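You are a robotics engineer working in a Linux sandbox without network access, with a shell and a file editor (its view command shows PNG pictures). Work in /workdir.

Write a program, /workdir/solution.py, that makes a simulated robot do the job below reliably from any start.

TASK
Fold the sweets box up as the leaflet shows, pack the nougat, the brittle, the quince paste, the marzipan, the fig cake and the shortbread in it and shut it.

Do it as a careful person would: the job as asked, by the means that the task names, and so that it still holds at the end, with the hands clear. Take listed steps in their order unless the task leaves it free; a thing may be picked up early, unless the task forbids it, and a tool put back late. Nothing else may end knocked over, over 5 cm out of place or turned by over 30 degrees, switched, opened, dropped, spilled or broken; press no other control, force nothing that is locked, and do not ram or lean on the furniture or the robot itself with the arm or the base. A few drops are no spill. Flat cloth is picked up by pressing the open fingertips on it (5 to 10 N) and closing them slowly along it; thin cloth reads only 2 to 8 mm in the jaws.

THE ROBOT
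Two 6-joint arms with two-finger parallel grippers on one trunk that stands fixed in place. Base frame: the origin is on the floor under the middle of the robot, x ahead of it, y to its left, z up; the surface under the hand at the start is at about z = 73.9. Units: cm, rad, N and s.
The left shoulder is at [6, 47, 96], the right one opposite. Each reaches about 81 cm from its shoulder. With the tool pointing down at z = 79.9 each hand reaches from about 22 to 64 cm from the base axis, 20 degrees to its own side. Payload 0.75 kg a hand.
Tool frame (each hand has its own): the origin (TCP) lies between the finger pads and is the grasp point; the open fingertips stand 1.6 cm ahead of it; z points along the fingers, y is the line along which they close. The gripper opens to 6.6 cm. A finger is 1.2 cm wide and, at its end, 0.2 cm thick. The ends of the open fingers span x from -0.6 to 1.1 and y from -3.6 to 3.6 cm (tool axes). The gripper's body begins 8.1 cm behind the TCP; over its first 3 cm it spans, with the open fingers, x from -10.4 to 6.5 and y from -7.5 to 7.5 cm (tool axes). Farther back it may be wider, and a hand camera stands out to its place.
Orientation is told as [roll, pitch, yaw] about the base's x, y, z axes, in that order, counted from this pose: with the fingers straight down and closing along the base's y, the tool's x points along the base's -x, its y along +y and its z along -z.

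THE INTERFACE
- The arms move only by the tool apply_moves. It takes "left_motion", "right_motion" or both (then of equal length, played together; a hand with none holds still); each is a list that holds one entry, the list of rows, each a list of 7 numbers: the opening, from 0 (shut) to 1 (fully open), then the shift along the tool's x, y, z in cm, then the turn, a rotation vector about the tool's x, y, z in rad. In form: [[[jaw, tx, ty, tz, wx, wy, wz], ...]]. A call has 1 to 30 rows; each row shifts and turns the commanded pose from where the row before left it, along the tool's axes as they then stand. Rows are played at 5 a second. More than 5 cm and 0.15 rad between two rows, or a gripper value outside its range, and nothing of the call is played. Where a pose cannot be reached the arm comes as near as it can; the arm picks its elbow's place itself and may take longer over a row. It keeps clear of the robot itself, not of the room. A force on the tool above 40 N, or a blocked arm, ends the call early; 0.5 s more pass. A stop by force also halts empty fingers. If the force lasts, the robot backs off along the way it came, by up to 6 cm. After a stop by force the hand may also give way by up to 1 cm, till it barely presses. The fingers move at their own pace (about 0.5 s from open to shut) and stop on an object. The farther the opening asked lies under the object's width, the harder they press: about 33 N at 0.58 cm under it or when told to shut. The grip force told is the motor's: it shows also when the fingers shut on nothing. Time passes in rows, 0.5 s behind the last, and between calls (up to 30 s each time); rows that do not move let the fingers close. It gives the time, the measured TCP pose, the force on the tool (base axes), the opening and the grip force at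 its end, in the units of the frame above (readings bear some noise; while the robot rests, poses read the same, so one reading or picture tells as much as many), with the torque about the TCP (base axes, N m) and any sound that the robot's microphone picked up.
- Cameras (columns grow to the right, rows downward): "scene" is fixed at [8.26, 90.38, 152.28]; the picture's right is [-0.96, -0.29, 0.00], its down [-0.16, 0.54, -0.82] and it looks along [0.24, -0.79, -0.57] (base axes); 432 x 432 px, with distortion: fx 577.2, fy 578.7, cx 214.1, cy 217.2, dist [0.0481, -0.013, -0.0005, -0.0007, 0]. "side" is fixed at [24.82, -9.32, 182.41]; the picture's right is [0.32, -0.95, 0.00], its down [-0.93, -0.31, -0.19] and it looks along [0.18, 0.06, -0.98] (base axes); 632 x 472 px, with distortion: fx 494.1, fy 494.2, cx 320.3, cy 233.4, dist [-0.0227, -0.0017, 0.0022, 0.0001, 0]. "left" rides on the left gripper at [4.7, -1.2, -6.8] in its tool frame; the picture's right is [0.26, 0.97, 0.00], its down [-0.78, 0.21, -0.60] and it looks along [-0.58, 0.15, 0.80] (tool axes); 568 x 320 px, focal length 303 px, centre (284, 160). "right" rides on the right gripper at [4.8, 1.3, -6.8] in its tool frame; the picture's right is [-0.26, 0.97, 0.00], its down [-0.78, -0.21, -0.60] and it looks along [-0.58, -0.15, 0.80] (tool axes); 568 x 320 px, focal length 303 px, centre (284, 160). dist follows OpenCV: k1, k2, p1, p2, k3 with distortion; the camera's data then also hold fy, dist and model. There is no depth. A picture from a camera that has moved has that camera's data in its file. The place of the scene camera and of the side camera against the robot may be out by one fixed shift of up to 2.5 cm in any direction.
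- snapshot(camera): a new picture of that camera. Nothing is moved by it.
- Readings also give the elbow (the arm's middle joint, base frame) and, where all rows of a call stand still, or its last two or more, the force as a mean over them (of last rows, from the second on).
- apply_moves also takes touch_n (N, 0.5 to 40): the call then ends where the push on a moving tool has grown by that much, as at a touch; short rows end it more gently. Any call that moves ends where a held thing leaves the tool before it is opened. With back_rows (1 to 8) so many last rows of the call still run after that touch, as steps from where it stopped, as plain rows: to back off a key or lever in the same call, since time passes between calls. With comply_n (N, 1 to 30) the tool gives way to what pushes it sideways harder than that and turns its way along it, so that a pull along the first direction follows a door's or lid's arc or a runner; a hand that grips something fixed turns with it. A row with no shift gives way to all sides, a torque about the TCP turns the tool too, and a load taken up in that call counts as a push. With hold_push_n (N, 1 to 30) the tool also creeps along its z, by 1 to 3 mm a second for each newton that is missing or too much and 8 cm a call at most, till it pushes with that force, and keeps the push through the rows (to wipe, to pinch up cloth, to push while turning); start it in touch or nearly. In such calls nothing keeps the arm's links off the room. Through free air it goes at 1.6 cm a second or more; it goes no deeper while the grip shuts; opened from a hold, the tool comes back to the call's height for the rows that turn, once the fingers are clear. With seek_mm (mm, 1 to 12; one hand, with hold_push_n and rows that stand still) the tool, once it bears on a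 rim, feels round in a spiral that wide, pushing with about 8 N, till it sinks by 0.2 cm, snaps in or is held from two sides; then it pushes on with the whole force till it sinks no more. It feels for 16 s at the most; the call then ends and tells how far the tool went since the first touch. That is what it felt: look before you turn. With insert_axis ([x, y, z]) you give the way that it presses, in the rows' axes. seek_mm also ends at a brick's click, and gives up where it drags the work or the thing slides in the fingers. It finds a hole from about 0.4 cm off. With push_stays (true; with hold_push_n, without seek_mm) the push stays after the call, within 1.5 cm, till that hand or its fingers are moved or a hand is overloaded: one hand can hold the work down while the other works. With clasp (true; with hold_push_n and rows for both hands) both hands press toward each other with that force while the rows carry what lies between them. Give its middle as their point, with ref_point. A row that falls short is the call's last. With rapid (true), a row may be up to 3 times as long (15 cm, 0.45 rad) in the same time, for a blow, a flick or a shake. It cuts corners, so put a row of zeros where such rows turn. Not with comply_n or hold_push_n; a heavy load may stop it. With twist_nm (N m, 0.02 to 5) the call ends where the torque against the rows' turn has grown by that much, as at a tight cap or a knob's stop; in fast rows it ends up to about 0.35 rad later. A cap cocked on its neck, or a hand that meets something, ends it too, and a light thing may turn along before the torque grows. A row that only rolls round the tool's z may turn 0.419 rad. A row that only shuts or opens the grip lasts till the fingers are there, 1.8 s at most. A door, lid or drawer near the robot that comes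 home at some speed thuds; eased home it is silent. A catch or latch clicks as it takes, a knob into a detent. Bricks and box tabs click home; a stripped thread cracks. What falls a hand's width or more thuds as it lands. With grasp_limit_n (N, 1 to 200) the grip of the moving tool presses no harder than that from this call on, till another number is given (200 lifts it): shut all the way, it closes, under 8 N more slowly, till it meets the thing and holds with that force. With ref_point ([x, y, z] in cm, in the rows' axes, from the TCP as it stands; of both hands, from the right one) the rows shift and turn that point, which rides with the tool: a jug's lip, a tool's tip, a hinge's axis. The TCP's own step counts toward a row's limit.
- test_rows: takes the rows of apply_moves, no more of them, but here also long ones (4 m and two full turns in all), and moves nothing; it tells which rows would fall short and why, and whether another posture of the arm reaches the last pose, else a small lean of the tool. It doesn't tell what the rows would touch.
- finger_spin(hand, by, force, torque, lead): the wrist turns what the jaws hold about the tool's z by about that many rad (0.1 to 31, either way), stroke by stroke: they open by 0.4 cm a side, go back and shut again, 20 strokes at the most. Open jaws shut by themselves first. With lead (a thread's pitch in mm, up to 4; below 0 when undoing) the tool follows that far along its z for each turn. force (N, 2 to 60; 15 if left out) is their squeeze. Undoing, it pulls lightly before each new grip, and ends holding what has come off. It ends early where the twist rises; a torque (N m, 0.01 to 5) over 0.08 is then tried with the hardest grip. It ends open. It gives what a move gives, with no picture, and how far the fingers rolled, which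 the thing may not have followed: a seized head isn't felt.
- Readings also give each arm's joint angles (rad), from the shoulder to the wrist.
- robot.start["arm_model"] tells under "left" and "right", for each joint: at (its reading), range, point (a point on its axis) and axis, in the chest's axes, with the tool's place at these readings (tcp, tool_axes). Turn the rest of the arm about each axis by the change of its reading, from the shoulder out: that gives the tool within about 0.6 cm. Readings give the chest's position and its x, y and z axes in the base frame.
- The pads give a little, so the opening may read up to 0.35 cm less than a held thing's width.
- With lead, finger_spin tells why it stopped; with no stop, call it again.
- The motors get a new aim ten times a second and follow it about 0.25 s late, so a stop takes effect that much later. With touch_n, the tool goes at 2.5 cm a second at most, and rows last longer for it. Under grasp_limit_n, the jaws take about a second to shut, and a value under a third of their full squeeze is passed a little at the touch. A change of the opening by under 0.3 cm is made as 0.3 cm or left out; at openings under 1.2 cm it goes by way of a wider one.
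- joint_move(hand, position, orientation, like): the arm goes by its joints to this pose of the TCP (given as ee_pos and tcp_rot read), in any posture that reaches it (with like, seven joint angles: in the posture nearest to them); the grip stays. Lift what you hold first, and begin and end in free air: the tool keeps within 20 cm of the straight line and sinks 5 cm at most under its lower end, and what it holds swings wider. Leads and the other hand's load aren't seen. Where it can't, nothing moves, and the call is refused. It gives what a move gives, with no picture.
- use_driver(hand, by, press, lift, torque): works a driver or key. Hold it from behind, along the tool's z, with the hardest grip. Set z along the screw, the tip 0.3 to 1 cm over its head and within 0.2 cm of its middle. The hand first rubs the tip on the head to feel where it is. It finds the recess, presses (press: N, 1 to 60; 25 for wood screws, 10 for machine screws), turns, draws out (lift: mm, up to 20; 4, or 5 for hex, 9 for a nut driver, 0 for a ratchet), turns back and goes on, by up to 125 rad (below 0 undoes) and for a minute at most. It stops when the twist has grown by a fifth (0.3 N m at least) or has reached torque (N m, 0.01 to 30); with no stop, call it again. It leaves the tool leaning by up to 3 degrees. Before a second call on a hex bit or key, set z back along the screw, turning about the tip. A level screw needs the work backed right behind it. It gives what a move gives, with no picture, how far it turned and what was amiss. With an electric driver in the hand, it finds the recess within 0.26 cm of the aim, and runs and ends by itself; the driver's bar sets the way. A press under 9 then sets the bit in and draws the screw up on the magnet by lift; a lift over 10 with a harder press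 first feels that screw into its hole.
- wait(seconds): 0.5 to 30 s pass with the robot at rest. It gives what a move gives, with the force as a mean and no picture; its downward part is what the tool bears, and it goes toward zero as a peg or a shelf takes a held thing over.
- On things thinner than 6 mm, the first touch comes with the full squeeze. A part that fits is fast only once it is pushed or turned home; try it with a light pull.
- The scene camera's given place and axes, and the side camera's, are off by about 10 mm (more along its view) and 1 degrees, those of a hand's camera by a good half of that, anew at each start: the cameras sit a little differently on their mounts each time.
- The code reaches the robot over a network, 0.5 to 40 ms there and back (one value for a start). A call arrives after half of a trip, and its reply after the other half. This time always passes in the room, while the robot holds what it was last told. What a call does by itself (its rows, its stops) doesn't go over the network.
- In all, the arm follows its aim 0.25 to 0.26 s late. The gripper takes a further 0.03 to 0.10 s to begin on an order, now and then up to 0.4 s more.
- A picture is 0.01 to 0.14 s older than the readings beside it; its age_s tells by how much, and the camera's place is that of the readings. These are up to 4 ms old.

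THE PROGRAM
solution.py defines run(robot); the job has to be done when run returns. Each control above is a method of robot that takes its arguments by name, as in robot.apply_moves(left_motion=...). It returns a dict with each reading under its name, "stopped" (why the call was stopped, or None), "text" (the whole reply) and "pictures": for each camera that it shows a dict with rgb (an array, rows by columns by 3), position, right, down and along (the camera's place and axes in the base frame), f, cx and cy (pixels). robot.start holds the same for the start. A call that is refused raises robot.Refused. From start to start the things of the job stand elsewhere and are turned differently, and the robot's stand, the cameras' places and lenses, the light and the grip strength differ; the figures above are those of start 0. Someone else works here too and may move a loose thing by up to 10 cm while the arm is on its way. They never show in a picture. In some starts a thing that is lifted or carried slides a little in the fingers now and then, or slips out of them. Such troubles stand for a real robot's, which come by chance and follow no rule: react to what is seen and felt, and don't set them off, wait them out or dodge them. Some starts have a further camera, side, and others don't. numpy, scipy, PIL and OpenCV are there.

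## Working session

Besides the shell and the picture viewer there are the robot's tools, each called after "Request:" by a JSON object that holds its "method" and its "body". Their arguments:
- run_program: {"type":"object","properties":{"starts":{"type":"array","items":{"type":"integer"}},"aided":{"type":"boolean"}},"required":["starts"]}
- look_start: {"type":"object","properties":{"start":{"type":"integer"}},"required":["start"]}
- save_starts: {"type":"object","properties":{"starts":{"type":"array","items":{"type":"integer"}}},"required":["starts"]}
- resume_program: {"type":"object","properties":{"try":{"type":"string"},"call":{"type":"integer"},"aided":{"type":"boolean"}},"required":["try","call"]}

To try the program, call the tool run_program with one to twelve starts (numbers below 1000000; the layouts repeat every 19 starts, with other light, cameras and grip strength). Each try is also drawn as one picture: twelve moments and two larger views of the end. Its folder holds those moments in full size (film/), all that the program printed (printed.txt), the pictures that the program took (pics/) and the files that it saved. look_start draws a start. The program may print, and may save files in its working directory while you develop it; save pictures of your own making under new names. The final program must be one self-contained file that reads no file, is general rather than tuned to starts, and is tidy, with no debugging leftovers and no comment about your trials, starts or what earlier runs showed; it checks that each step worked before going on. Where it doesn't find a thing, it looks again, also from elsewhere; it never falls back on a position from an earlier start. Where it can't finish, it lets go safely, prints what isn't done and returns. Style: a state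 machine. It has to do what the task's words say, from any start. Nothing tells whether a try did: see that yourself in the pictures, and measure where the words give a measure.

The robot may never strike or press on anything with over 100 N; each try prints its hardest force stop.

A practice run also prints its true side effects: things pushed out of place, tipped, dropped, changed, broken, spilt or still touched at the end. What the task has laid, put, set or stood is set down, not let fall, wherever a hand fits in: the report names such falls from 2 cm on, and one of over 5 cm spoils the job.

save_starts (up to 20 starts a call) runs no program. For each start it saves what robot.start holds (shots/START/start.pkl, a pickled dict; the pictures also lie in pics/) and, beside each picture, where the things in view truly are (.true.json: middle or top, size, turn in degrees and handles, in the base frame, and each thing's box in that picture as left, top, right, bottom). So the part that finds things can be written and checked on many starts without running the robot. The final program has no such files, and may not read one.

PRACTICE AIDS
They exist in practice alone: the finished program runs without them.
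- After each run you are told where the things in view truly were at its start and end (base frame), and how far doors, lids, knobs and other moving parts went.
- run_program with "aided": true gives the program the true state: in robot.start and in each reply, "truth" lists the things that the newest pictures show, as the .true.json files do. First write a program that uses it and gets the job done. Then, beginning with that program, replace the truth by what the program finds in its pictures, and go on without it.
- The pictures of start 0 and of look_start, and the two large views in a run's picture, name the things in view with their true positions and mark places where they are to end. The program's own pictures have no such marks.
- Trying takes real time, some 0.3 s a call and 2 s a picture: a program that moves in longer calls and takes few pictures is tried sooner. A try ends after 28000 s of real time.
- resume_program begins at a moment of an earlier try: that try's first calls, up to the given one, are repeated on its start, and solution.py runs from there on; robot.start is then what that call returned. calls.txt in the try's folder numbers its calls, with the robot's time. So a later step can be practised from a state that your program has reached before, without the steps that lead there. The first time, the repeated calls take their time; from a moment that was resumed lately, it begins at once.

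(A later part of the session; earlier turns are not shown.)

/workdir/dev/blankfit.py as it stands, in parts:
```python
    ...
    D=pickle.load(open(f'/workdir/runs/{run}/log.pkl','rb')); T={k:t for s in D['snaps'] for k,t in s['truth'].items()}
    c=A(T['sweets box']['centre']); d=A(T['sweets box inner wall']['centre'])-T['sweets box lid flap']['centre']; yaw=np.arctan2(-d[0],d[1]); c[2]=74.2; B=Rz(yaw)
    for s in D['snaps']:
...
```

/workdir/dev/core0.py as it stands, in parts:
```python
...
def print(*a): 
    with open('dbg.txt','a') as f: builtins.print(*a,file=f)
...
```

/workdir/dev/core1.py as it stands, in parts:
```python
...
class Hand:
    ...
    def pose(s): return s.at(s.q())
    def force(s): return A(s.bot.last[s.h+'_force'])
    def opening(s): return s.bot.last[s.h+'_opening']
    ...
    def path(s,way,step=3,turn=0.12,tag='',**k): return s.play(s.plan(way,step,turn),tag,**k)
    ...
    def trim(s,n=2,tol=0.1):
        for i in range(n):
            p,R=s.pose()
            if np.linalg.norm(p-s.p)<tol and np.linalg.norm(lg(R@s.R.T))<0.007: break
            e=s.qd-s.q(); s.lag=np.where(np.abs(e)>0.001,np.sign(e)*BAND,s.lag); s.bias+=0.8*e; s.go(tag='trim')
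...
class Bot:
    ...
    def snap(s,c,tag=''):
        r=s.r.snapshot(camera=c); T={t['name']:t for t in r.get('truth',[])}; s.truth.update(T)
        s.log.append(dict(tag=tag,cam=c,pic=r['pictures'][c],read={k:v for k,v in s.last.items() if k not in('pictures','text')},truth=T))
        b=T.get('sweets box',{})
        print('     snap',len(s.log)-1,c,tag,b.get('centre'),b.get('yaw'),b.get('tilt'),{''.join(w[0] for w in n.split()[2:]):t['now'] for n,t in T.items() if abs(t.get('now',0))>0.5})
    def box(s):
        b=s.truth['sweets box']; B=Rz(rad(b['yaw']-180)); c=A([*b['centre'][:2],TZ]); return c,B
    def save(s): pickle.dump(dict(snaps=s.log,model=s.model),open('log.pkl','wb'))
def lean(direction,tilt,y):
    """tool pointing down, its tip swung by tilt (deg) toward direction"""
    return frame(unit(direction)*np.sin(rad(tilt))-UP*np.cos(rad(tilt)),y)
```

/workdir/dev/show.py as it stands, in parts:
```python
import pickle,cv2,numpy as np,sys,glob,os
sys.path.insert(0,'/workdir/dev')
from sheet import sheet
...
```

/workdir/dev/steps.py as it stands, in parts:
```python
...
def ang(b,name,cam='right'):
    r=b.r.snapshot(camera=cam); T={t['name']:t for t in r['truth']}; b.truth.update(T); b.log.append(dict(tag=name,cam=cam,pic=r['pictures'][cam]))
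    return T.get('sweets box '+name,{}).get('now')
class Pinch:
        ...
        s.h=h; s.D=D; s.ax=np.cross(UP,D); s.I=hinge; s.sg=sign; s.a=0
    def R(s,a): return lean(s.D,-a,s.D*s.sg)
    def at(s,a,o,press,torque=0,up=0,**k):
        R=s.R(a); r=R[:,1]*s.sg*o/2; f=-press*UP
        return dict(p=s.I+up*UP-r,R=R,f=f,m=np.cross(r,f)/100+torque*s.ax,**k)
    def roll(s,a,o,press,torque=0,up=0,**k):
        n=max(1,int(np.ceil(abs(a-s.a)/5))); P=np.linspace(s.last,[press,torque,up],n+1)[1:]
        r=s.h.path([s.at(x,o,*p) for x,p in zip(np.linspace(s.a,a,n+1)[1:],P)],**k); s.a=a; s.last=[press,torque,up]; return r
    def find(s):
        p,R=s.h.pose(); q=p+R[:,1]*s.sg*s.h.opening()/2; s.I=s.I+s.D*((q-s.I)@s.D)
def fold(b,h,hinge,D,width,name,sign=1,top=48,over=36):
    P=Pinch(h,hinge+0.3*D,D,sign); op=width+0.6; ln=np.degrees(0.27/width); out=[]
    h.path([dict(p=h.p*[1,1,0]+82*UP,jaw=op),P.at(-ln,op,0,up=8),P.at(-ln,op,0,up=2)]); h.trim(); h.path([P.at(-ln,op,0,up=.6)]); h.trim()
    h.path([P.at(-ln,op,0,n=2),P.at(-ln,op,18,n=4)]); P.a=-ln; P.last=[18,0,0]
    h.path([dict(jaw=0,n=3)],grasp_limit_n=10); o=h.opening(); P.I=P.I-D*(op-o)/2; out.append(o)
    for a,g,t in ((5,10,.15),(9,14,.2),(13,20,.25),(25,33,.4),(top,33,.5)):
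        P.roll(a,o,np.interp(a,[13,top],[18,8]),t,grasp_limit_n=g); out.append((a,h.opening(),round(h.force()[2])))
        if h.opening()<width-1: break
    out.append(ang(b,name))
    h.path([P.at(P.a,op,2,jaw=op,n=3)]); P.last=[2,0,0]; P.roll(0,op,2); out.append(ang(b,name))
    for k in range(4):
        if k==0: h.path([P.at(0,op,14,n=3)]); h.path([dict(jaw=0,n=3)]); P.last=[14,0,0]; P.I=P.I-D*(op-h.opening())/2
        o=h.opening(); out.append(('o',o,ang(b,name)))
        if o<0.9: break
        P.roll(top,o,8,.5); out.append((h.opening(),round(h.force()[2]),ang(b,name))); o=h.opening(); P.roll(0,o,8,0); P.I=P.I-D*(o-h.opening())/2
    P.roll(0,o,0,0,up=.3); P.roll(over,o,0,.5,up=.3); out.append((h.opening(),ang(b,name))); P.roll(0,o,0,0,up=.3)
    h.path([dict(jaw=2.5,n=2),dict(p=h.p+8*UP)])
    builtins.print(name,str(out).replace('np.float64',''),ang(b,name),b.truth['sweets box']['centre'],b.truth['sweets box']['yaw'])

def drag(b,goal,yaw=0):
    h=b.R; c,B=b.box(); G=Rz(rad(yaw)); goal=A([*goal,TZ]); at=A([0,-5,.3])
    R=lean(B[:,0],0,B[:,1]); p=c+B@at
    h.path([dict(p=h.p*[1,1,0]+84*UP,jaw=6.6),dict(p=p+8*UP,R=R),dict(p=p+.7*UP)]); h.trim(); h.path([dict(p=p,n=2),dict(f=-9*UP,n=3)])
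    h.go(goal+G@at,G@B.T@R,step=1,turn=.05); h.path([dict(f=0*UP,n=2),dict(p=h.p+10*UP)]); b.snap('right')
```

```bash
cd /workdir
cat > solution.py <<'EOF'
import sys; sys.path.insert(0,'/workdir/dev')
from steps import *
def trial(b,P1,G1,P2,Gs,dl=0):
    h=b.R; c,B=b.box(); D=B[:,0]; width=4.89; name='right side'
    P=Pinch(h,c+B@A([-10.15,-2,.3])+0.3*D,D); op=width+0.6; ln=np.degrees(0.27/width)+dl; out=[]
    T=lambda:(A(b.last['right_torque'])@P.ax).round(1)
    h.path([dict(p=h.p*[1,1,0]+76*UP,jaw=op),P.at(-ln,op,0,up=1.5)]); h.trim(); h.path([P.at(-ln,op,0,up=.6)]); h.trim(1)
    h.path([P.at(-ln,op,0,n=2),P.at(-ln,op,P1,n=3)]); P.a=-ln; out.append(T())
    h.path([dict(jaw=0)],grasp_limit_n=G1); o=h.opening(); out+=[o,T()]; P.I=P.I-D*(op-o)/2
    h.path([P.at(-ln,o,P2,n=3)],grasp_limit_n=Gs[0]); P.last=[P2,0,0]; out+=[h.opening(),T()]
    for k,a in enumerate((1,5,9,13,17)):
        if h.opening()<width-1: break
        P.roll(a,o,P2,.02*a,grasp_limit_n=Gs[min(k,len(Gs)-1)]); out.append((a,h.opening()))
    else:
        out.append(ang(b,name)); P.roll(-ln,o,P2)
    h.path([dict(jaw=op),P.at(P.a,op,0,n=2),dict(p=h.p+2*UP)])
    builtins.print(P1,G1,P2,Gs,dl,str(out).replace('np.float64',''),ang(b,name),(b.box()[0]-c)[:2])
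def run(robot):
    b=Bot(robot,17); b.snap('right')
    trial(b,12,12,18,[12])
    trial(b,12,12,20,[33])
    trial(b,12,12,20,[18])
    trial(b,12,12,20,[12,12,33])
    trial(b,12,12,20,[12,16,20,33],-0.8)
    trial(b,16,16,20,[16,16,33],0.4)
    b.save()
EOF
```

```text
(no output)
```

Request:
{"method": "resume_program", "body": {"try": "006_start17", "call": 10, "aided": true}}

```text
start 17: the program ran to its end; ended at 121 s after 85 calls; force stops 1, the hardest at 51 N; side effects: none; picture: runs/018_start17/film.png
truly, at the start (base frame, cm): sweets box middle [41.2, -15.1, 74.0], turned -179.0 degrees; nougat middle [28.4, 10.8, 74.8], turned 5.0 degrees; sweets box inside top [41.2, -15.3, 74.2], turned -179.0 degrees; brittle middle [29.3, 21.3, 74.8], turned -24.0 degrees; quince paste middle [39.0, 9.9, 74.8], turned -4.0 degrees; marzipan middle [40.4, 23.0, 74.8], turned -30.0 degrees; fig cake middle [56.7, 9.2, 74.8], turned 20.0 degrees; shortbread middle [48.5, 11.5, 74.8], turned 36.0 degrees; sweets box inner wall middle [40.9, 3.0, 74.0], turned to 0.0 degrees (shut 90.0, open 0.0); sweets box right side middle [28.6, -15.4, 74.0], turned to 0.0 degrees (shut 90.0, open 0.0); sweets box wall top middle [40.9, 0.3, 74.0], turned to -0.0 degrees (shut 90.0, open 0.0); sweets box right front ear middle [28.4, -2.6, 74.0], turned to -0.0 degrees (shut 90.0, open 0.0); sweets box front wall middle [41.0, -2.5, 74.0], turned to -0.0 degrees (shut 90.0, open 0.0); sweets box right back ear middle [28.8, -27.9, 74.0], turned to 0.0 degrees (shut 90.0, open 0.0); sweets box back wall middle [41.4, -27.8, 74.0], turned to -0.0 degrees (shut 90.0, open 0.0); sweets box left side middle [53.8, -14.9, 74.0], turned to 0.0 degrees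 (shut 90.0, open 0.0)
truly, at the end (base frame, cm): sweets box middle [46.4, -16.4, 74.1], turned 175.0 degrees; nougat middle [28.4, 10.8, 74.8], turned 5.0 degrees; sweets box inside top [46.4, -16.6, 74.2], turned 175.0 degrees; brittle middle [29.3, 21.3, 74.8], turned -24.0 degrees; quince paste middle [39.0, 9.9, 74.8], turned -4.0 degrees; marzipan middle [40.4, 23.0, 74.8], turned -30.0 degrees; fig cake middle [56.7, 9.2, 74.8], turned 20.0 degrees; shortbread middle [48.5, 11.5, 74.8], turned 36.0 degrees; sweets box right side middle [33.9, -15.3, 74.2], turned to 4.1 degrees (shut 90.0, open 0.0); sweets box right back ear middle [32.9, -27.9, 74.3], turned to 0.9 degrees (shut 90.0, open 0.0); sweets box right front ear middle [35.0, -2.6, 74.3], turned to 1.2 degrees (shut 90.0, open 0.0); sweets box back wall middle [45.4, -29.0, 74.0], turned to -0.0 degrees (shut 90.0, open 0.0); sweets box front wall middle [47.5, -3.8, 74.1], turned to 0.0 degrees (shut 90.0, open 0.0); sweets box right lid wing middle [32.8, -40.4, 74.1], turned to 0.3 degrees (shut 90.0, open 0.0); sweets box wall top middle [47.7, -1.0, 74.1], turned to -0.0 degrees (shut 90.0, open 0.0); sweets box inner wall middle [47.9, 1.7, 74.1], turned to -0.0 degrees (shut 90.0, open 0.0)
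truly, parts that move: sweets box inner wall turns from 90 (shut) to 0 (open) degrees: 0 at the start, 0 to 0 on the way, -0 at the end; sweets box right side turns from 90 (shut) to 0 (open) degrees: 0 at the start, -0.1 to 22.2 on the way, 4.1 at the end; sweets box wall top turns from 90 (shut) to 0 (open) degrees: -0 at the start, -0 to -0 on the way, -0 at the end; sweets box right front ear turns from 90 (shut) to 0 (open) degrees: -0 at the start, -0 to 1.2 on the way, 1.2 at the end; sweets box front wall turns from 90 (shut) to 0 (open) degrees: -0 at the start, -0 to 0.1 on the way, 0 at the end; sweets box right back ear turns from 90 (shut) to 0 (open) degrees: 0 at the start, 0 to 0.9 on the way, 0.9 at the end; sweets box back wall turns from 90 (shut) to 0 (open) degrees: -0 at the start, -0 to 0.2 on the way, -0 at the end; sweets box left side turns from 90 (shut) to 0 (open) degrees: 0 at the start, 0 to 0 on the way, 0 at the end
12 12 18 [12] 0 [(-0.6), 5.09, (-0.4), 5.09, (-0.6), (1, 5.09), (5, 5.07), (9, 5.06), (13, 2.72)] 0.0 [0.  0.2]
12 12 20 [33] 0 [(-0.5), 5.18, (-0.3), 0.0, (-0.1)] -0.0 [ 1.7 -0.1]
12 12 20 [18] 0 [(-0.6), 5.01, (-0.2), 4.98, (-0.7), (1, 4.96), (5, 4.94), (9, 2.7)] 0.1 [0.2 0. ]
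12 12 20 [12, 12, 33] 0 [(0.2), 4.99, (-0.4), 4.99, (-0.7), (1, 4.98), (5, 4.98), (9, 4.54), (13, 4.54), (17, 4.54), 17.9] 2.0 [-2.6 -0.2]
12 12 20 [12, 16, 20, 33] -0.8 [(-0.5), 5.01, (-0.4), 5.01, (-0.6), (1, 4.99), (5, 4.69), (9, 4.64), (13, 4.62), (17, 4.62), 19.7] 3.1 [-1.2 -0.3]
16 16 20 [16, 16, 33] 0.4 [(-0.7), 4.7, (-0.4), 4.7, (-0.5), (1, 4.58), (5, 4.58), (9, 4.56), (13, 4.56), (17, 4.56), 22.2] 4.1 [ 3.5 -1. ]
```

```bash
cd /workdir
python3 - <<'EOF'
s=open('/workdir/dev/steps.py').read()
i=s.index('def fold'); j=s.index('def drag')
s=s[:i]+'''def crack(b,h,hinge,D,width,name,sign,top,out):
    P=Pinch(h,hinge+0.7*D,D,sign); op=min(6.6,width+1.2); ln=np.degrees(0.25/width)
    h.path([dict(p=h.p*[1,1,0]+max(h.p[2],82)*UP,jaw=op),P.at(-ln,op,0,up=8),P.at(-ln,op,0,up=1.5)]); h.trim(1); h.path([P.at(-ln,op,0,up=.5)]); h.trim(1)
    o=width-0.2; h.path([P.at(-ln,op,0,n=2),P.at(-ln,op,4,n=1),dict(jaw=o,n=2)]); P.a=-ln; P.I=P.I-D*(op-o)/2; out.append(h.opening())
    h.path([P.at(-ln,o,18,n=3),dict(jaw=0)],grasp_limit_n=13); P.last=[18,0,0]; out+=[h.opening(),(A(b.last['right_torque'])@P.ax).round(1)]
    for a,g,t in ((4,13,.15),(8,18,.2),(20,33,.4),(top,33,.5)):
        if h.opening()<width-1: return None
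        P.roll(a,o,np.interp(a,[13,top],[18,8]),t,grasp_limit_n=g); out.append((a,h.opening(),round(h.force()[2])))
    out.append(ang(b,name)); return P
def fold(b,h,hinge,D,width,name,sign=1,top=48,over=36):
    out=[]; op=width+0.6; P=crack(b,h,hinge,D,width,name,sign,top,out)
    if P:
        h.path([P.at(P.a,op,2,jaw=op,n=3)]); P.last=[2,0,0]; P.roll(0,op,2); out.append(ang(b,name))
        h.path([P.at(0,op,14,n=3),dict(jaw=0)]); P.last=[14,0,0]; P.I=P.I-D*(op-h.opening())/2
        for k in range(4):
            o=h.opening(); out.append(('o',o,ang(b,name)))
            if o<0.9: break
            P.roll(top,o,8,.5); out.append((h.opening(),round(h.force()[2]),ang(b,name))); o=h.opening(); P.roll(0,o,8,0); P.I=P.I-D*(o-h.opening())/2
        P.roll(0,o,0,0,up=.3); P.roll(over,o,0,.5,up=.3); out.append((h.opening(),ang(b,name))); P.roll(0,o,0,0,up=.3)
    h.path([dict(jaw=2.5,n=2),dict(p=h.p+8*UP,f=0*UP)])
    builtins.print(name,str(out).replace('np.float64',''),ang(b,name),b.truth['sweets box']['centre'],b.truth['sweets box']['yaw'])
'''+s[j:].replace('f=-9*UP','f=-15*UP')
open('/workdir/dev/steps.py','w').write(s)
EOF
```

```text
(no output)
```

Request:
{"method": "resume_program", "body": {"try": "006_start17", "call": 10, "aided": true}}

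```text
start 17: the program ran to its end; ended at 115 s after 76 calls; force stops 2, the hardest at 57 N; side effects: none; picture: runs/019_start17/film.png
truly, at the start (base frame, cm): sweets box middle [41.2, -15.1, 74.0], turned -179.0 degrees; nougat middle [28.4, 10.8, 74.8], turned 5.0 degrees; sweets box inside top [41.2, -15.3, 74.2], turned -179.0 degrees; brittle middle [29.3, 21.3, 74.8], turned -24.0 degrees; quince paste middle [39.0, 9.9, 74.8], turned -4.0 degrees; marzipan middle [40.4, 23.0, 74.8], turned -30.0 degrees; fig cake middle [56.7, 9.2, 74.8], turned 20.0 degrees; shortbread middle [48.5, 11.5, 74.8], turned 36.0 degrees; sweets box inner wall middle [40.9, 3.0, 74.0], turned to 0.0 degrees (shut 90.0, open 0.0); sweets box right side middle [28.6, -15.4, 74.0], turned to 0.0 degrees (shut 90.0, open 0.0); sweets box wall top middle [40.9, 0.3, 74.0], turned to -0.0 degrees (shut 90.0, open 0.0); sweets box right front ear middle [28.4, -2.6, 74.0], turned to -0.0 degrees (shut 90.0, open 0.0); sweets box front wall middle [41.0, -2.5, 74.0], turned to -0.0 degrees (shut 90.0, open 0.0); sweets box right back ear middle [28.8, -27.9, 74.0], turned to 0.0 degrees (shut 90.0, open 0.0); sweets box back wall middle [41.4, -27.8, 74.0], turned to -0.0 degrees (shut 90.0, open 0.0); sweets box left side middle [53.8, -14.9, 74.0], turned to 0.0 degrees (shut 90.0, open 0.0)
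truly, at the end (base frame, cm): sweets box middle [48.4, -13.6, 74.1], turned -180.0 degrees; nougat middle [28.4, 10.8, 74.8], turned 5.0 degrees; sweets box inside top [48.4, -13.8, 74.2], turned -180.0 degrees; brittle middle [29.3, 21.3, 74.8], turned -24.0 degrees; quince paste middle [39.0, 9.9, 74.8], turned -4.0 degrees; marzipan middle [40.4, 23.0, 74.8], turned -30.0 degrees; fig cake middle [57.2, 9.9, 74.8], turned 23.0 degrees; shortbread middle [48.5, 11.5, 74.8], turned 36.0 degrees; sweets box right side middle [35.8, -13.6, 74.0], turned to -0.0 degrees (shut 90.0, open 0.0); sweets box right back ear middle [35.8, -26.2, 74.1], turned to 1.1 degrees (shut 90.0, open 0.0); sweets box right front ear middle [35.8, -0.9, 74.1], turned to 0.6 degrees (shut 90.0, open 0.0); sweets box back wall middle [48.4, -26.2, 74.0], turned to -0.0 degrees (shut 90.0, open 0.0); sweets box front wall middle [48.4, -1.0, 74.1], turned to 0.0 degrees (shut 90.0, open 0.0); sweets box wall top middle [48.4, 1.8, 74.1], turned to -0.0 degrees (shut 90.0, open 0.0); sweets box right lid wing middle [36.8, -38.7, 74.1], turned to 0.1 degrees (shut 90.0, open 0.0); sweets box inner wall middle [48.4, 4.5, 74.1], turned to -0.0 degrees (shut 90.0, open 0.0)
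truly, parts that move: sweets box inner wall turns from 90 (shut) to 0 (open) degrees: 0 at the start, 0 to 0 on the way, -0 at the end; sweets box right side turns from 90 (shut) to 0 (open) degrees: 0 at the start, -0.1 to 12.3 on the way, -0 at the end; sweets box wall top turns from 90 (shut) to 0 (open) degrees: -0 at the start, -0 to -0 on the way, -0 at the end; sweets box right front ear turns from 90 (shut) to 0 (open) degrees: -0 at the start, -0 to 1.1 on the way, 0.6 at the end; sweets box front wall turns from 90 (shut) to 0 (open) degrees: -0 at the start, -0 to 0.2 on the way, 0 at the end; sweets box right back ear turns from 90 (shut) to 0 (open) degrees: 0 at the start, 0 to 1.3 on the way, 1.1 at the end; sweets box back wall turns from 90 (shut) to 0 (open) degrees: -0 at the start, -0 to -0 on the way, -0 at the end; sweets box left side turns from 90 (shut) to 0 (open) degrees: 0 at the start, 0 to 0 on the way, 0 at the end
12 12 18 [12] 0 [(-0.4), 4.94, (-0.4), 4.94, (-0.6), (1, 4.93), (5, 4.91), (9, 4.9), (13, 3.15)] 0.1 [0.2 0.2]
12 12 20 [33] 0 [(-0.6), 5.28, (-0.3), 0.0, (-0.0)] -0.0 [ 1.8 -0.1]
12 12 20 [18] 0 [(-0.5), 4.61, (-0.2), 4.61, (-0.5), (1, 4.61), (5, 4.61), (9, 4.61), (13, 1.22)] 0.0 [ 0.3 -0.1]
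12 12 20 [12, 12, 33] 0 [(-0.4), 4.88, (-0.3), 4.88, (-0.6), (1, 4.86), (5, 4.85), (9, 4.48), (13, 0.0)] -0.0 [1.4 0.5]
12 12 20 [12, 16, 20, 33] -0.8 [(-0.5), 5.06, (-0.5), 5.06, (-0.8), (1, 5.06), (5, 5.02), (9, 0.43)] 0.0 [-0.2  0.2]
16 16 20 [16, 16, 33] 0.4 [(-0.6), 4.99, (-0.5), 4.99, (-0.6), (1, 4.98), (5, 4.98), (9, 0.0)] -0.0 [0.1 0.7]
```

```bash
cd /workdir
cat > solution.py <<'EOF'
import sys; sys.path.insert(0,'/workdir/dev')
from steps import *
def trial(b,P2,G,angs,dl=0):
    h=b.R; c,B=b.box(); D=B[:,0]; width=4.89; name='right side'; out=[]
    P=Pinch(h,c+B@A([-10.15,-2,.3])+0.7*D,D); op=width+1.2; ln=np.degrees(0.27/width)+dl
    h.path([dict(p=h.p*[1,1,0]+76*UP,jaw=op),P.at(-ln,op,0,up=1.5)]); h.trim(); h.path([P.at(-ln,op,0,up=.5)]); h.trim(1)
    o=width-0.2; h.path([P.at(-ln,op,0,n=2),P.at(-ln,op,4,n=1),dict(jaw=o,n=2)]); P.a=-ln; P.I=P.I-D*(op-o)/2; out.append(h.opening())
    h.path([P.at(-ln,o,P2,n=3),dict(jaw=0)],grasp_limit_n=G); P.last=[P2,0,0]; out+=[h.opening(),(A(b.last['right_torque'])@P.ax).round(1)]
    p0,R0_=h.pose()
    for a in angs:
        if h.opening()<width-1: break
        P.roll(a,o,P2,.02*max(a,0)); p,R=h.pose(); fl=ang(b,name); oo=h.opening()
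        out.append((a,oo,fl,round(oo*(R[2,1]-R0_[2,1])*-1-width*np.sin(rad(fl)),2),round(h.force()[2]),round(h.force()@D),(A(b.last['right_torque'])@P.ax).round(1)))
    else: P.roll(3,o,P2)
    h.path([dict(jaw=op),P.at(P.a,op,0,n=2),dict(p=h.p+2*UP)])
    builtins.print(P2,G,dl,str(out).replace('np.float64',''),ang(b,name),(b.box()[0]-c)[:2])
def run(robot):
    b=Bot(robot,17); b.snap('right')
    trial(b,18,14,(0,3,5,7,8,9,10,11,12,13,14,16,18))
    trial(b,18,14,(3,18,25))
    b.save()
EOF
```

```text
(no output)
```

Request:
{"method": "resume_program", "body": {"try": "006_start17", "call": 10, "aided": true}}

```text
start 17: the program ran to its end; ended at 50 s after 36 calls; force stops 0; side effects: none; picture: runs/020_start17/film.png
truly, at the start (base frame, cm): sweets box middle [41.2, -15.1, 74.0], turned -179.0 degrees; nougat middle [28.4, 10.8, 74.8], turned 5.0 degrees; sweets box inside top [41.2, -15.3, 74.2], turned -179.0 degrees; brittle middle [29.3, 21.3, 74.8], turned -24.0 degrees; quince paste middle [39.0, 9.9, 74.8], turned -4.0 degrees; marzipan middle [40.4, 23.0, 74.8], turned -30.0 degrees; fig cake middle [56.7, 9.2, 74.8], turned 20.0 degrees; shortbread middle [48.5, 11.5, 74.8], turned 36.0 degrees; sweets box inner wall middle [40.9, 3.0, 74.0], turned to 0.0 degrees (shut 90.0, open 0.0); sweets box right side middle [28.6, -15.4, 74.0], turned to 0.0 degrees (shut 90.0, open 0.0); sweets box wall top middle [40.9, 0.3, 74.0], turned to -0.0 degrees (shut 90.0, open 0.0); sweets box right front ear middle [28.4, -2.6, 74.0], turned to -0.0 degrees (shut 90.0, open 0.0); sweets box front wall middle [41.0, -2.5, 74.0], turned to -0.0 degrees (shut 90.0, open 0.0); sweets box right back ear middle [28.8, -27.9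, 74.0], turned to 0.0 degrees (shut 90.0, open 0.0); sweets box back wall middle [41.4, -27.8, 74.0], turned to -0.0 degrees (shut 90.0, open 0.0); sweets box left side middle [53.8, -14.9, 74.0], turned to 0.0 degrees (shut 90.0, open 0.0)
truly, at the end (base frame, cm): sweets box middle [45.4, -15.4, 74.1], turned 179.0 degrees; nougat middle [28.4, 10.8, 74.8], turned 5.0 degrees; sweets box inside top [45.4, -15.6, 74.2], turned 179.0 degrees; brittle middle [29.3, 21.3, 74.8], turned -24.0 degrees; quince paste middle [39.0, 9.9, 74.8], turned -4.0 degrees; marzipan middle [40.4, 23.0, 74.8], turned -30.0 degrees; fig cake middle [56.7, 9.2, 74.8], turned 20.0 degrees; shortbread middle [48.5, 11.5, 74.8], turned 36.0 degrees; sweets box right side middle [32.8, -15.1, 74.1], turned to 0.0 degrees (shut 90.0, open 0.0); sweets box right back ear middle [32.6, -27.7, 74.1], turned to 0.3 degrees (shut 90.0, open 0.0); sweets box right front ear middle [33.1, -2.4, 74.1], turned to 0.1 degrees (shut 90.0, open 0.0); sweets box back wall middle [45.2, -28.0, 74.1], turned to 0.0 degrees (shut 90.0, open 0.0); sweets box front wall middle [45.7, -2.8, 74.1], turned to 0.1 degrees (shut 90.0, open 0.0); sweets box wall top middle [45.8, 0.0, 74.1], turned to -0.0 degrees (shut 90.0, open 0.0); sweets box right lid wing middle [33.3, -40.2, 74.1], turned to 0.0 degrees (shut 90.0, open 0.0); sweets box inner wall middle [45.8, 2.7, 74.1], turned to 0.0 degrees (shut 90.0, open 0.0)
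truly, parts that move: sweets box inner wall turns from 90 (shut) to 0 (open) degrees: 0 at the start, 0 to 0 on the way, 0 at the end; sweets box right side turns from 90 (shut) to 0 (open) degrees: 0 at the start, 0 to 11.2 on the way, 0 at the end; sweets box wall top turns from 90 (shut) to 0 (open) degrees: -0 at the start, -0 to -0 on the way, -0 at the end; sweets box right front ear turns from 90 (shut) to 0 (open) degrees: -0 at the start, -0 to 0.1 on the way, 0.1 at the end; sweets box front wall turns from 90 (shut) to 0 (open) degrees: -0 at the start, -0 to 0.1 on the way, 0.1 at the end; sweets box right back ear turns from 90 (shut) to 0 (open) degrees: 0 at the start, 0 to 0.3 on the way, 0.3 at the end; sweets box back wall turns from 90 (shut) to 0 (open) degrees: -0 at the start, -0 to -0 on the way, 0 at the end; sweets box left side turns from 90 (shut) to 0 (open) degrees: 0 at the start, 0 to 0 on the way, 0 at the end
18 14 0 [4.86, 4.59, (-0.5), (0, 4.58, 3.8, (-0.1), 18, -1, (-0.7)), (3, 4.58, 6.4, (-0.1), 19, -2, (-0.7)), (5, 4.58, 8.6, (-0.11), 18, -2, (-0.7)), (7, 4.58, 10.1, (-0.11), 20, -2, (-0.7)), (8, 4.58, 11.1, (-0.1), 19, -2, (-0.7)), (9, 4.58, 11.2, (-0.06), 17, -1, (-0.7)), (10, 0.98, -0.0, (0.21), 10, 3, (-0.2))] 0.1 [ 0.3 -0.2]
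18 14 0 [4.86, 4.83, (-0.5), (3, 4.59, 6.3, (-0.08), 20, -2, (-0.7)), (18, 1.73, 0.0, (0.6), 11, 3, (0.1))] 0.0 [ 0.3 -0.2]
```

```bash
cd /workdir
python3 - <<'EOF'
s=open('/workdir/dev/steps.py').read()
s=s.replace("s.a=0\n","s.a=0; s.tau=0\n",1)
s=s.replace("def R(s,a): return lean(s.D,-a,s.D*s.sg)","def R(s,a): return lean(s.D,-a,s.D*s.sg)@rv([0,rad(s.tau)*s.sg,0])")
s=s.replace("return dict(p=s.I+up*UP-r,","return dict(p=s.I+(up+.5*abs(R[2,0]))*UP-r,")
s=s.replace("    def find(s):","""    def twist(s,tau,o,**k):
        way=[]
        for t in np.linspace(s.tau,tau,1+int(np.ceil(abs(tau-s.tau)/5)))[1:]: s.tau=t; way.append(s.at(s.a,o,*s.last))
        s.h.path(way,**k)
    def find(s):""")
open('/workdir/dev/steps.py','w').write(s)
EOF
cat > solution.py <<'EOF'
import sys; sys.path.insert(0,'/workdir/dev')
from steps import *
def trial(b,hinge,D,width,name,G,t0,t1,angs,sg=1):
    h=b.R; c,B=b.box(); D=B@A(D); out=[]; P2=16
    P=Pinch(h,c+B@A([*hinge,.3])+0.7*D,D,sg); op=width+1.2; ln=np.degrees(0.27/width); P.tau=t0
    h.path([dict(p=h.p*[1,1,0]+82*UP,jaw=op),P.at(-ln,op,0,up=7),P.at(-ln,op,0,up=1.5)]); h.trim(); h.path([P.at(-ln,op,0,up=.5)]); h.trim(1)
    o=width-0.2; h.path([P.at(-ln,op,0,n=2),P.at(-ln,op,4,n=1),dict(jaw=o,n=2)]); P.a=-ln; P.I=P.I-D*(op-o)/2; out.append(h.opening())
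    h.path([P.at(-ln,o,P2,n=3),dict(jaw=0)],grasp_limit_n=12); P.last=[P2,0,0]; out+=[h.opening()]
    P.roll(1,o,P2); out.append(ang(b,name)); P.twist(t1,o); out+=[h.opening(),ang(b,name)]
    for a in angs:
        if h.opening()<width-1: break
        P.roll(a,o,np.interp(a,[13,45],[P2,8]),.1,grasp_limit_n=G); out.append((a,h.opening(),ang(b,name),round(h.force()[2]),(A(b.last['right_torque'])@P.ax).round(1)))
    h.path([P.at(P.a,op,0,jaw=op,n=3),dict(p=h.p+4*UP)])
    builtins.print(name,G,t0,t1,str(out).replace('np.float64',''),ang(b,name),(b.box()[0]-c)[:2])
def run(robot):
    b=Bot(robot,17); b.snap('right')
    trial(b,(-10.15,-2),(1,0,0),4.89,'right side',14,0,-25,(8,15,22,30,45))
    trial(b,(-9.7,-26),(1,0,0),4.12,'right lid wing',14,15,-20,(8,15,22,30,45))
    trial(b,(0,-34.35),(0,1,0),4.14,'lid flap',20,-15,20,(8,15,22,30,45))
    b.save()
EOF
```

```text
(no output)
```

Request:
{"method": "resume_program", "body": {"try": "006_start17", "call": 10, "aided": true}}

```text
start 17: the program ran to its end; ended at 70 s after 44 calls; force stops 0; side effects: none; picture: runs/021_start17/film.png
truly, at the start (base frame, cm): sweets box middle [41.2, -15.1, 74.0], turned -179.0 degrees; nougat middle [28.4, 10.8, 74.8], turned 5.0 degrees; sweets box inside top [41.2, -15.3, 74.2], turned -179.0 degrees; brittle middle [29.3, 21.3, 74.8], turned -24.0 degrees; quince paste middle [39.0, 9.9, 74.8], turned -4.0 degrees; marzipan middle [40.4, 23.0, 74.8], turned -30.0 degrees; fig cake middle [56.7, 9.2, 74.8], turned 20.0 degrees; shortbread middle [48.5, 11.5, 74.8], turned 36.0 degrees; sweets box inner wall middle [40.9, 3.0, 74.0], turned to 0.0 degrees (shut 90.0, open 0.0); sweets box right side middle [28.6, -15.4, 74.0], turned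 to 0.0 degrees (shut 90.0, open 0.0); sweets box wall top middle [40.9, 0.3, 74.0], turned to -0.0 degrees (shut 90.0, open 0.0); sweets box right front ear middle [28.4, -2.6, 74.0], turned to -0.0 degrees (shut 90.0, open 0.0); sweets box front wall middle [41.0, -2.5, 74.0], turned to -0.0 degrees (shut 90.0, open 0.0); sweets box right back ear middle [28.8, -27.9, 74.0], turned to 0.0 degrees (shut 90.0, open 0.0); sweets box back wall middle [41.4, -27.8, 74.0], turned to -0.0 degrees (shut 90.0, open 0.0); sweets box left side middle [53.8, -14.9, 74.0], turned to 0.0 degrees (shut 90.0, open 0.0)
truly, at the end (base frame, cm): sweets box middle [44.6, -15.6, 74.1], turned 178.0 degrees; nougat middle [28.4, 10.8, 74.8], turned 5.0 degrees; sweets box inside top [44.5, -15.7, 74.2], turned 178.0 degrees; brittle middle [29.3, 21.3, 74.8], turned -24.0 degrees; quince paste middle [39.0, 9.9, 74.8], turned -4.0 degrees; marzipan middle [40.4, 23.0, 74.8], turned -30.0 degrees; fig cake middle [56.7, 9.2, 74.8], turned 20.0 degrees; shortbread middle [48.5, 11.5, 74.8], turned 36.0 degrees; sweets box lid flap middle [43.1, -51.9, 74.1], turned to 0.0 degrees (shut 90.0, open 0.0); sweets box lid middle [43.5, -40.3, 74.0], turned to 0.0 degrees (shut 90.0, open 0.0); sweets box left lid wing middle [55.2, -41.1, 74.1], turned to 0.0 degrees (shut 90.0, open 0.0); sweets box right lid wing middle [31.9, -40.1, 74.1], turned to 0.0 degrees (shut 90.0, open 0.0); sweets box inner wall middle [45.3, 2.6, 74.1], turned to 0.0 degrees (shut 90.0, open 0.0); sweets box back wall middle [44.0, -28.2, 74.0], turned to -0.0 degrees (shut 90.0, open 0.0); sweets box wall top middle [45.2, -0.2, 74.0], turned to 0.0 degrees (shut 90.0, open 0.0); sweets box right front ear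 middle [32.5, -2.3, 74.1], turned to -0.0 degrees (shut 90.0, open 0.0)
truly, parts that move: sweets box inner wall turns from 90 (shut) to 0 (open) degrees: 0 at the start, 0 to 0 on the way, 0 at the end; sweets box right side turns from 90 (shut) to 0 (open) degrees: 0 at the start, 0 to 17.3 on the way, 2.2 at the end; sweets box wall top turns from 90 (shut) to 0 (open) degrees: -0 at the start, -0 to -0 on the way, 0 at the end; sweets box right front ear turns from 90 (shut) to 0 (open) degrees: -0 at the start, -0 to -0 on the way, -0 at the end; sweets box front wall turns from 90 (shut) to 0 (open) degrees: -0 at the start, -0 to 0.1 on the way, 0.1 at the end; sweets box right back ear turns from 90 (shut) to 0 (open) degrees: 0 at the start, 0 to 0 on the way, 0 at the end; sweets box back wall turns from 90 (shut) to 0 (open) degrees: -0 at the start, -0 to -0 on the way, -0 at the end; sweets box left side turns from 90 (shut) to 0 (open) degrees: 0 at the start, 0 to 0 on the way, 0 at the end
right side 14 0 -25 [4.88, 4.86, 4.8, 4.83, 4.9, (8, 4.82, 11.3, 24, (-0.9)), (15, 4.69, 17.3, 26, (-0.8)), (22, 1.14, 1.7, 11, (-0.0))] 2.2 [0.1 0.5]
right lid wing 14 15 -20 [4.22, 3.92, 4.3, 1.63, -0.0] -0.0 [-0.6 -0.4]
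lid flap 20 -15 20 [4.06, 3.95, 5.0, 0.0, 0.0] 0.0 [ 0.3 -0.7]
```

```bash
cd /workdir
cat > solution.py <<'EOF'
import sys; sys.path.insert(0,'/workdir/dev')
from steps import *
def trial(b,hinge,D,width,name,sg=1,more=False):
    h=b.R; c,B=b.box(); D=B@A(D); out=[]; P2=17
    P=Pinch(h,c+B@A([*hinge,.3])+0.7*D,D,sg); op=width+1.2; ln=np.degrees(0.27/width)
    h.path([dict(p=h.p*[1,1,0]+82*UP,jaw=op),P.at(-ln,op,0,up=7),P.at(-ln,op,0,up=1.5)]); h.trim(); h.path([P.at(-ln,op,0,up=.5)]); h.trim(1)
    o=width-0.2; h.path([P.at(-ln,op,0,n=2),P.at(-ln,op,4,n=1),dict(jaw=o,n=2)]); P.a=-ln; P.I=P.I-D*(op-o)/2; out.append(h.opening())
    h.path([P.at(-ln,o,P2,n=3),dict(jaw=0)],grasp_limit_n=12); P.last=[P2,0,0]; out+=[h.opening()]
    P.roll(5,o,P2); out.append(ang(b,name)); b.r.wait(seconds=4); P.roll(0,o,P2); 
    h.path([P.at(0,o+.5,P2,jaw=o+.5,n=2)]); out.append(ang(b,name)); P.roll(-ln,o+.5,P2); out.append(ang(b,name))
    h.path([P.at(-ln,o,P2,jaw=0)],grasp_limit_n=12); out+=[h.opening()]
    for a,G in ((3,12),(8,18),(15,33),(30,33),(48,33)):
        if h.opening()<width-1: break
        P.roll(a,o,np.interp(a,[13,45],[P2,8]),.1,grasp_limit_n=G); out.append((a,h.opening(),ang(b,name),round(h.force()[2]),(A(b.last['right_torque'])@P.ax).round(1)))
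    ok=h.opening()>width-1
    op=width+.6; h.path([P.at(P.a,op,2,jaw=op,n=3)]); P.last=[2,0,0]
    if ok and more:
        P.roll(0,op,2); out.append(ang(b,name))
        h.path([P.at(0,op,14,n=3),dict(jaw=0)]); P.last=[14,0,0]; P.I=P.I-D*(op-h.opening())/2
        for k in range(4):
            o=h.opening(); out.append(('o',o,ang(b,name)))
            if o<0.9: break
            P.roll(48,o,8,.2); out.append((h.opening(),round(h.force()[2]),ang(b,name))); o=h.opening(); P.roll(0,o,8,0); P.I=P.I-D*(o-h.opening())/2
        P.roll(0,o,0,0,up=.3); P.roll(36,o,0,.2,up=.3); out.append((h.opening(),ang(b,name))); P.roll(0,o,0,0,up=.3); h.path([dict(jaw=4,n=2)])
    h.path([dict(p=h.p+8*UP,f=0*UP)])
    builtins.print(name,str(out).replace('np.float64',''),ang(b,name),(b.box()[0]-c)[:2])
def run(robot):
    b=Bot(robot,17); b.snap('right')
    trial(b,(-10.15,-2),(1,0,0),4.89,'right side',more=True)
    trial(b,(-9.7,-26),(1,0,0),4.12,'right lid wing',more=True)
    trial(b,(0,-34.35),(0,1,0),4.14,'lid flap',more=True)
    b.snap('scene'); b.save()
EOF
```

```text
(no output)
```

Request:
{"method": "resume_program", "body": {"try": "006_start17", "call": 10, "aided": true}}

```text
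start 17: the program ran to its end; ended at 93 s after 67 calls; force stops 0; side effects: none; picture: runs/022_start17/film.png
truly, at the start (base frame, cm): sweets box middle [41.2, -15.1, 74.0], turned -179.0 degrees; nougat middle [28.4, 10.8, 74.8], turned 5.0 degrees; sweets box inside top [41.2, -15.3, 74.2], turned -179.0 degrees; brittle middle [29.3, 21.3, 74.8], turned -24.0 degrees; quince paste middle [39.0, 9.9, 74.8], turned -4.0 degrees; marzipan middle [40.4, 23.0, 74.8], turned -30.0 degrees; fig cake middle [56.7, 9.2, 74.8], turned 20.0 degrees; shortbread middle [48.5, 11.5, 74.8], turned 36.0 degrees; sweets box inner wall middle [40.9, 3.0, 74.0], turned to 0.0 degrees (shut 90.0, open 0.0); sweets box right side middle [28.6, -15.4, 74.0], turned to 0.0 degrees (shut 90.0, open 0.0); sweets box wall top middle [40.9, 0.3, 74.0], turned to -0.0 degrees (shut 90.0, open 0.0); sweets box right front ear middle [28.4, -2.6, 74.0], turned to -0.0 degrees (shut 90.0, open 0.0); sweets box front wall middle [41.0, -2.5, 74.0], turned to -0.0 degrees (shut 90.0, open 0.0); sweets box right back ear middle [28.8, -27.9, 74.0], turned to 0.0 degrees (shut 90.0, open 0.0); sweets box back wall middle [41.4, -27.8, 74.0], turned to -0.0 degrees (shut 90.0, open 0.0); sweets box left side middle [53.8, -14.9, 74.0], turned to 0.0 degrees (shut 90.0, open 0.0)
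truly, at the end (base frame, cm): sweets box middle [45.3, -14.6, 74.1], turned -180.0 degrees; nougat middle [28.4, 10.8, 74.8], turned 5.0 degrees; sweets box inside top [45.3, -14.8, 74.2], turned -180.0 degrees; brittle middle [29.3, 21.3, 74.8], turned -24.0 degrees; quince paste middle [39.0, 9.9, 74.8], turned -4.0 degrees; marzipan middle [40.4, 23.0, 74.8], turned -30.0 degrees; fig cake middle [56.7, 9.2, 74.8], turned 20.0 degrees; shortbread middle [48.5, 11.5, 74.8], turned 36.0 degrees; sweets box lid flap middle [45.5, -51.0, 74.1], turned to 0.0 degrees (shut 90.0, open 0.0); sweets box lid middle [45.4, -39.4, 74.1], turned to -0.0 degrees (shut 90.0, open 0.0); sweets box left lid wing middle [57.1, -39.6, 74.1], turned to 0.0 degrees (shut 90.0, open 0.0); sweets box right lid wing middle [33.8, -39.8, 74.1], turned to 0.0 degrees (shut 90.0, open 0.0); sweets box inner wall middle [45.2, 3.5, 74.1], turned to 0.0 degrees (shut 90.0, open 0.0); sweets box wall top middle [45.2, 0.8, 74.1], turned to -0.0 degrees (shut 90.0, open 0.0); sweets box right front ear middle [32.6, -2.0, 74.1], turned to 0.2 degrees (shut 90.0, open 0.0); sweets box front wall middle [45.2, -2.0, 74.1], turned to 0.0 degrees (shut 90.0, open 0.0)
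truly, parts that move: sweets box inner wall turns from 90 (shut) to 0 (open) degrees: 0 at the start, 0 to 0 on the way, 0 at the end; sweets box right side turns from 90 (shut) to 0 (open) degrees: 0 at the start, 0 to 8.3 on the way, 0 at the end; sweets box wall top turns from 90 (shut) to 0 (open) degrees: -0 at the start, -0 to -0 on the way, -0 at the end; sweets box right front ear turns from 90 (shut) to 0 (open) degrees: -0 at the start, -0 to 0.2 on the way, 0.2 at the end; sweets box front wall turns from 90 (shut) to 0 (open) degrees: -0 at the start, -0 to -0 on the way, 0 at the end; sweets box right back ear turns from 90 (shut) to 0 (open) degrees: 0 at the start, 0 to 0.3 on the way, 0.3 at the end; sweets box back wall turns from 90 (shut) to 0 (open) degrees: -0 at the start, -0 to -0 on the way, 0 at the end; sweets box left side turns from 90 (shut) to 0 (open) degrees: 0 at the start, 0 to 0 on the way, 0 at the end
right side [4.82, 4.61, 8.2, 0.0, 0.0, 4.4, (3, 4.38, 5.9, 20, (-0.7)), (8, 1.09, -0.0, 12, (-0.3))] 0.0 [0.2 0.2]
right lid wing [4.13, 4.08, 8.8, 0.0, 0.0, 3.46, (3, 2.3, 0.0, 12, (-0.3))] 0.0 [0.2 0.1]
lid flap [4.27, 4.26, 9.6, 0.0, 0.0, 3.78, (3, 2.58, 0.0, 10, (-0.2))] 0.0 [0.1 0.1]
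```

```bash
cd /workdir
python3 - <<'EOF'
s=open('/workdir/dev/steps.py').read()
s=s.replace("s.tau=0\n","s.tau=0; s.push=0\n",1).replace("f=-press*UP\n","f=press*(s.push*s.D-UP)\n")
open('/workdir/dev/steps.py','w').write(s)
EOF
cat > solution.py <<'EOF'
import sys; sys.path.insert(0,'/workdir/dev')
from steps import *
def trial(b,hinge,D,width,name,sg=1,more=False,push=.4):
    h=b.R; c,B=b.box(); D=B@A(D); out=[]; P2=19
    op=min(6.6,width+1.6); P=Pinch(h,c+B@A([*hinge,.3])+(op-width-.45)*D,D,sg); o=width+.6; ln=np.degrees(0.27/o)
    h.path([dict(p=h.p*[1,1,0]+82*UP,jaw=op),P.at(-ln,op,0,up=7),P.at(-ln,op,0,up=1.5)]); h.trim(); h.path([P.at(-ln,op,0,up=.5)]); h.trim(1)
    h.path([P.at(-ln,op,0,n=2),P.at(-ln,op,4,n=1),dict(jaw=o,n=2)]); P.a=-ln; P.I=P.I-D*(op-o)/2; out.append(h.opening())
    P.push=push; h.path([P.at(-ln,o,P2,n=4),dict(jaw=0)],grasp_limit_n=14); P.last=[P2,0,0]; out+=[h.opening()]
    for a,G in ((3,14),(8,20),(15,33),(30,33),(48,33)):
        if h.opening()<width-1: break
        P.I=P.I+.15*D; P.roll(a,o,np.interp(a,[20,48],[P2,12]),.1,grasp_limit_n=G); out.append((a,h.opening(),ang(b,name),round(h.force()[2]),round(h.force()@D),(A(b.last['right_torque'])@P.ax).round(1)))
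    ok=h.opening()>width-1; P.push=0; P.find()
    op=width+1; h.path([P.at(P.a,op,2,jaw=op,n=3)]); P.last=[2,0,0]
    if ok and more:
        P.roll(0,op,2); out.append(ang(b,name)); P.push=.3
        h.path([P.at(0,op,14,n=3),dict(jaw=0)]); P.last=[14,0,0]; P.find()
        for k in range(4):
            o=h.opening(); out.append(('o',o,ang(b,name)))
            if o<0.9: break
            P.roll(48,o,10,.2); out.append((h.opening(),round(h.force()[2]),ang(b,name))); o=h.opening(); P.roll(0,o,10,0); P.find()
        P.roll(0,o,0,0,up=.3); P.roll(36,o,0,.2,up=.3); out.append((h.opening(),ang(b,name))); P.roll(0,o,0,0,up=.3); h.path([dict(jaw=5,n=2)])
    h.path([dict(p=h.p+8*UP,f=0*UP)])
    builtins.print(name,str(out).replace('np.float64',''),ang(b,name),(b.box()[0]-c)[:2])
def run(robot):
    b=Bot(robot,17); b.snap('right')
    trial(b,(-10.15,-2),(1,0,0),4.89,'right side',more=True)
    trial(b,(-9.7,-26),(1,0,0),4.12,'right lid wing')
    trial(b,(0,-34.35),(0,1,0),4.14,'lid flap')
    b.snap('scene'); b.save()
EOF
```

```text
(no output)
```

Request:
{"method": "resume_program", "body": {"try": "006_start17", "call": 10, "aided": true}}

```text
start 17: the program ran to its end; ended at 65 s after 39 calls; force stops 1, the hardest at 40 N; side effects: none; picture: runs/023_start17/film.png
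truly, at the start (base frame, cm): sweets box middle [41.2, -15.1, 74.0], turned -179.0 degrees; nougat middle [28.4, 10.8, 74.8], turned 5.0 degrees; sweets box inside top [41.2, -15.3, 74.2], turned -179.0 degrees; brittle middle [29.3, 21.3, 74.8], turned -24.0 degrees; quince paste middle [39.0, 9.9, 74.8], turned -4.0 degrees; marzipan middle [40.4, 23.0, 74.8], turned -30.0 degrees; fig cake middle [56.7, 9.2, 74.8], turned 20.0 degrees; shortbread middle [48.5, 11.5, 74.8], turned 36.0 degrees; sweets box inner wall middle [40.9, 3.0, 74.0], turned to 0.0 degrees (shut 90.0, open 0.0); sweets box right side middle [28.6, -15.4, 74.0], turned to 0.0 degrees (shut 90.0, open 0.0); sweets box wall top middle [40.9, 0.3, 74.0], turned to -0.0 degrees (shut 90.0, open 0.0); sweets box right front ear middle [28.4, -2.6, 74.0], turned to -0.0 degrees (shut 90.0, open 0.0); sweets box front wall middle [41.0, -2.5, 74.0], turned to -0.0 degrees (shut 90.0, open 0.0); sweets box right back ear middle [28.8, -27.9, 74.0], turned to 0.0 degrees (shut 90.0, open 0.0); sweets box back wall middle [41.4, -27.8, 74.0], turned to -0.0 degrees (shut 90.0, open 0.0); sweets box left side middle [53.8, -14.9, 74.0], turned to 0.0 degrees (shut 90.0, open 0.0)
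truly, at the end (base frame, cm): sweets box middle [48.2, -12.2, 74.1], turned -174.0 degrees; nougat middle [28.4, 10.8, 74.8], turned 5.0 degrees; brittle middle [29.3, 21.3, 74.8], turned -24.0 degrees; quince paste middle [38.9, 10.1, 74.8], turned -1.0 degrees; marzipan middle [40.4, 23.0, 74.8], turned -30.0 degrees; fig cake middle [56.9, 11.3, 74.8], turned -4.0 degrees; shortbread middle [48.5, 11.5, 74.8], turned 36.0 degrees; sweets box lid flap middle [51.8, -48.4, 74.1], turned to 0.0 degrees (shut 90.0, open 0.0); sweets box lid middle [50.6, -36.8, 74.0], turned to 0.0 degrees (shut 90.0, open 0.0); sweets box right lid wing middle [39.1, -38.3, 74.1], turned to 0.0 degrees (shut 90.0, open 0.0); sweets box left lid wing middle [62.2, -36.0, 74.1], turned to 0.1 degrees (shut 90.0, open 0.0); sweets box inner wall middle [46.3, 5.8, 74.1], turned to 0.0 degrees (shut 90.0, open 0.0); sweets box wall top middle [46.6, 3.1, 74.0], turned to 0.0 degrees (shut 90.0, open 0.0); sweets box right front ear middle [34.3, -0.8, 74.1], turned to 0.1 degrees (shut 90.0, open 0.0); sweets box front wall middle [46.9, 0.3, 74.1], turned to -0.0 degrees (shut 90.0, open 0.0); sweets box back wall middle [49.4, -24.8, 74.1], turned to -0.0 degrees (shut 90.0, open 0.0)
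truly, parts that move: sweets box inner wall turns from 90 (shut) to 0 (open) degrees: 0 at the start, 0 to 0 on the way, 0 at the end; sweets box right side turns from 90 (shut) to 0 (open) degrees: 0 at the start, 0 to 0 on the way, -0 at the end; sweets box wall top turns from 90 (shut) to 0 (open) degrees: -0 at the start, -0 to -0 on the way, 0 at the end; sweets box right front ear turns from 90 (shut) to 0 (open) degrees: -0 at the start, -0 to 0.1 on the way, 0.1 at the end; sweets box front wall turns from 90 (shut) to 0 (open) degrees: -0 at the start, -0 to -0 on the way, -0 at the end; sweets box right back ear turns from 90 (shut) to 0 (open) degrees: 0 at the start, 0 to 0.1 on the way, 0.1 at the end; sweets box back wall turns from 90 (shut) to 0 (open) degrees: -0 at the start, -0.1 to -0 on the way, -0 at the end; sweets box left side turns from 90 (shut) to 0 (open) degrees: 0 at the start, 0 to 0 on the way, 0 at the end
right side [5.58, 3.41] -0.0 [1.9 0.1]
right lid wing [4.99, 4.37, (3, 4.26, 5.8, 23, -12, (-0.5)), (8, 4.19, 10.1, 25, -14, (-0.6)), (15, 3.7, 0.0, 3, 0, (0.0)), (30, 0.0, -0.0, 7, -8, (-0.0))] -0.0 [1.4 0.7]
lid flap [4.96, 2.61] 0.0 [0.1 2. ]
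```

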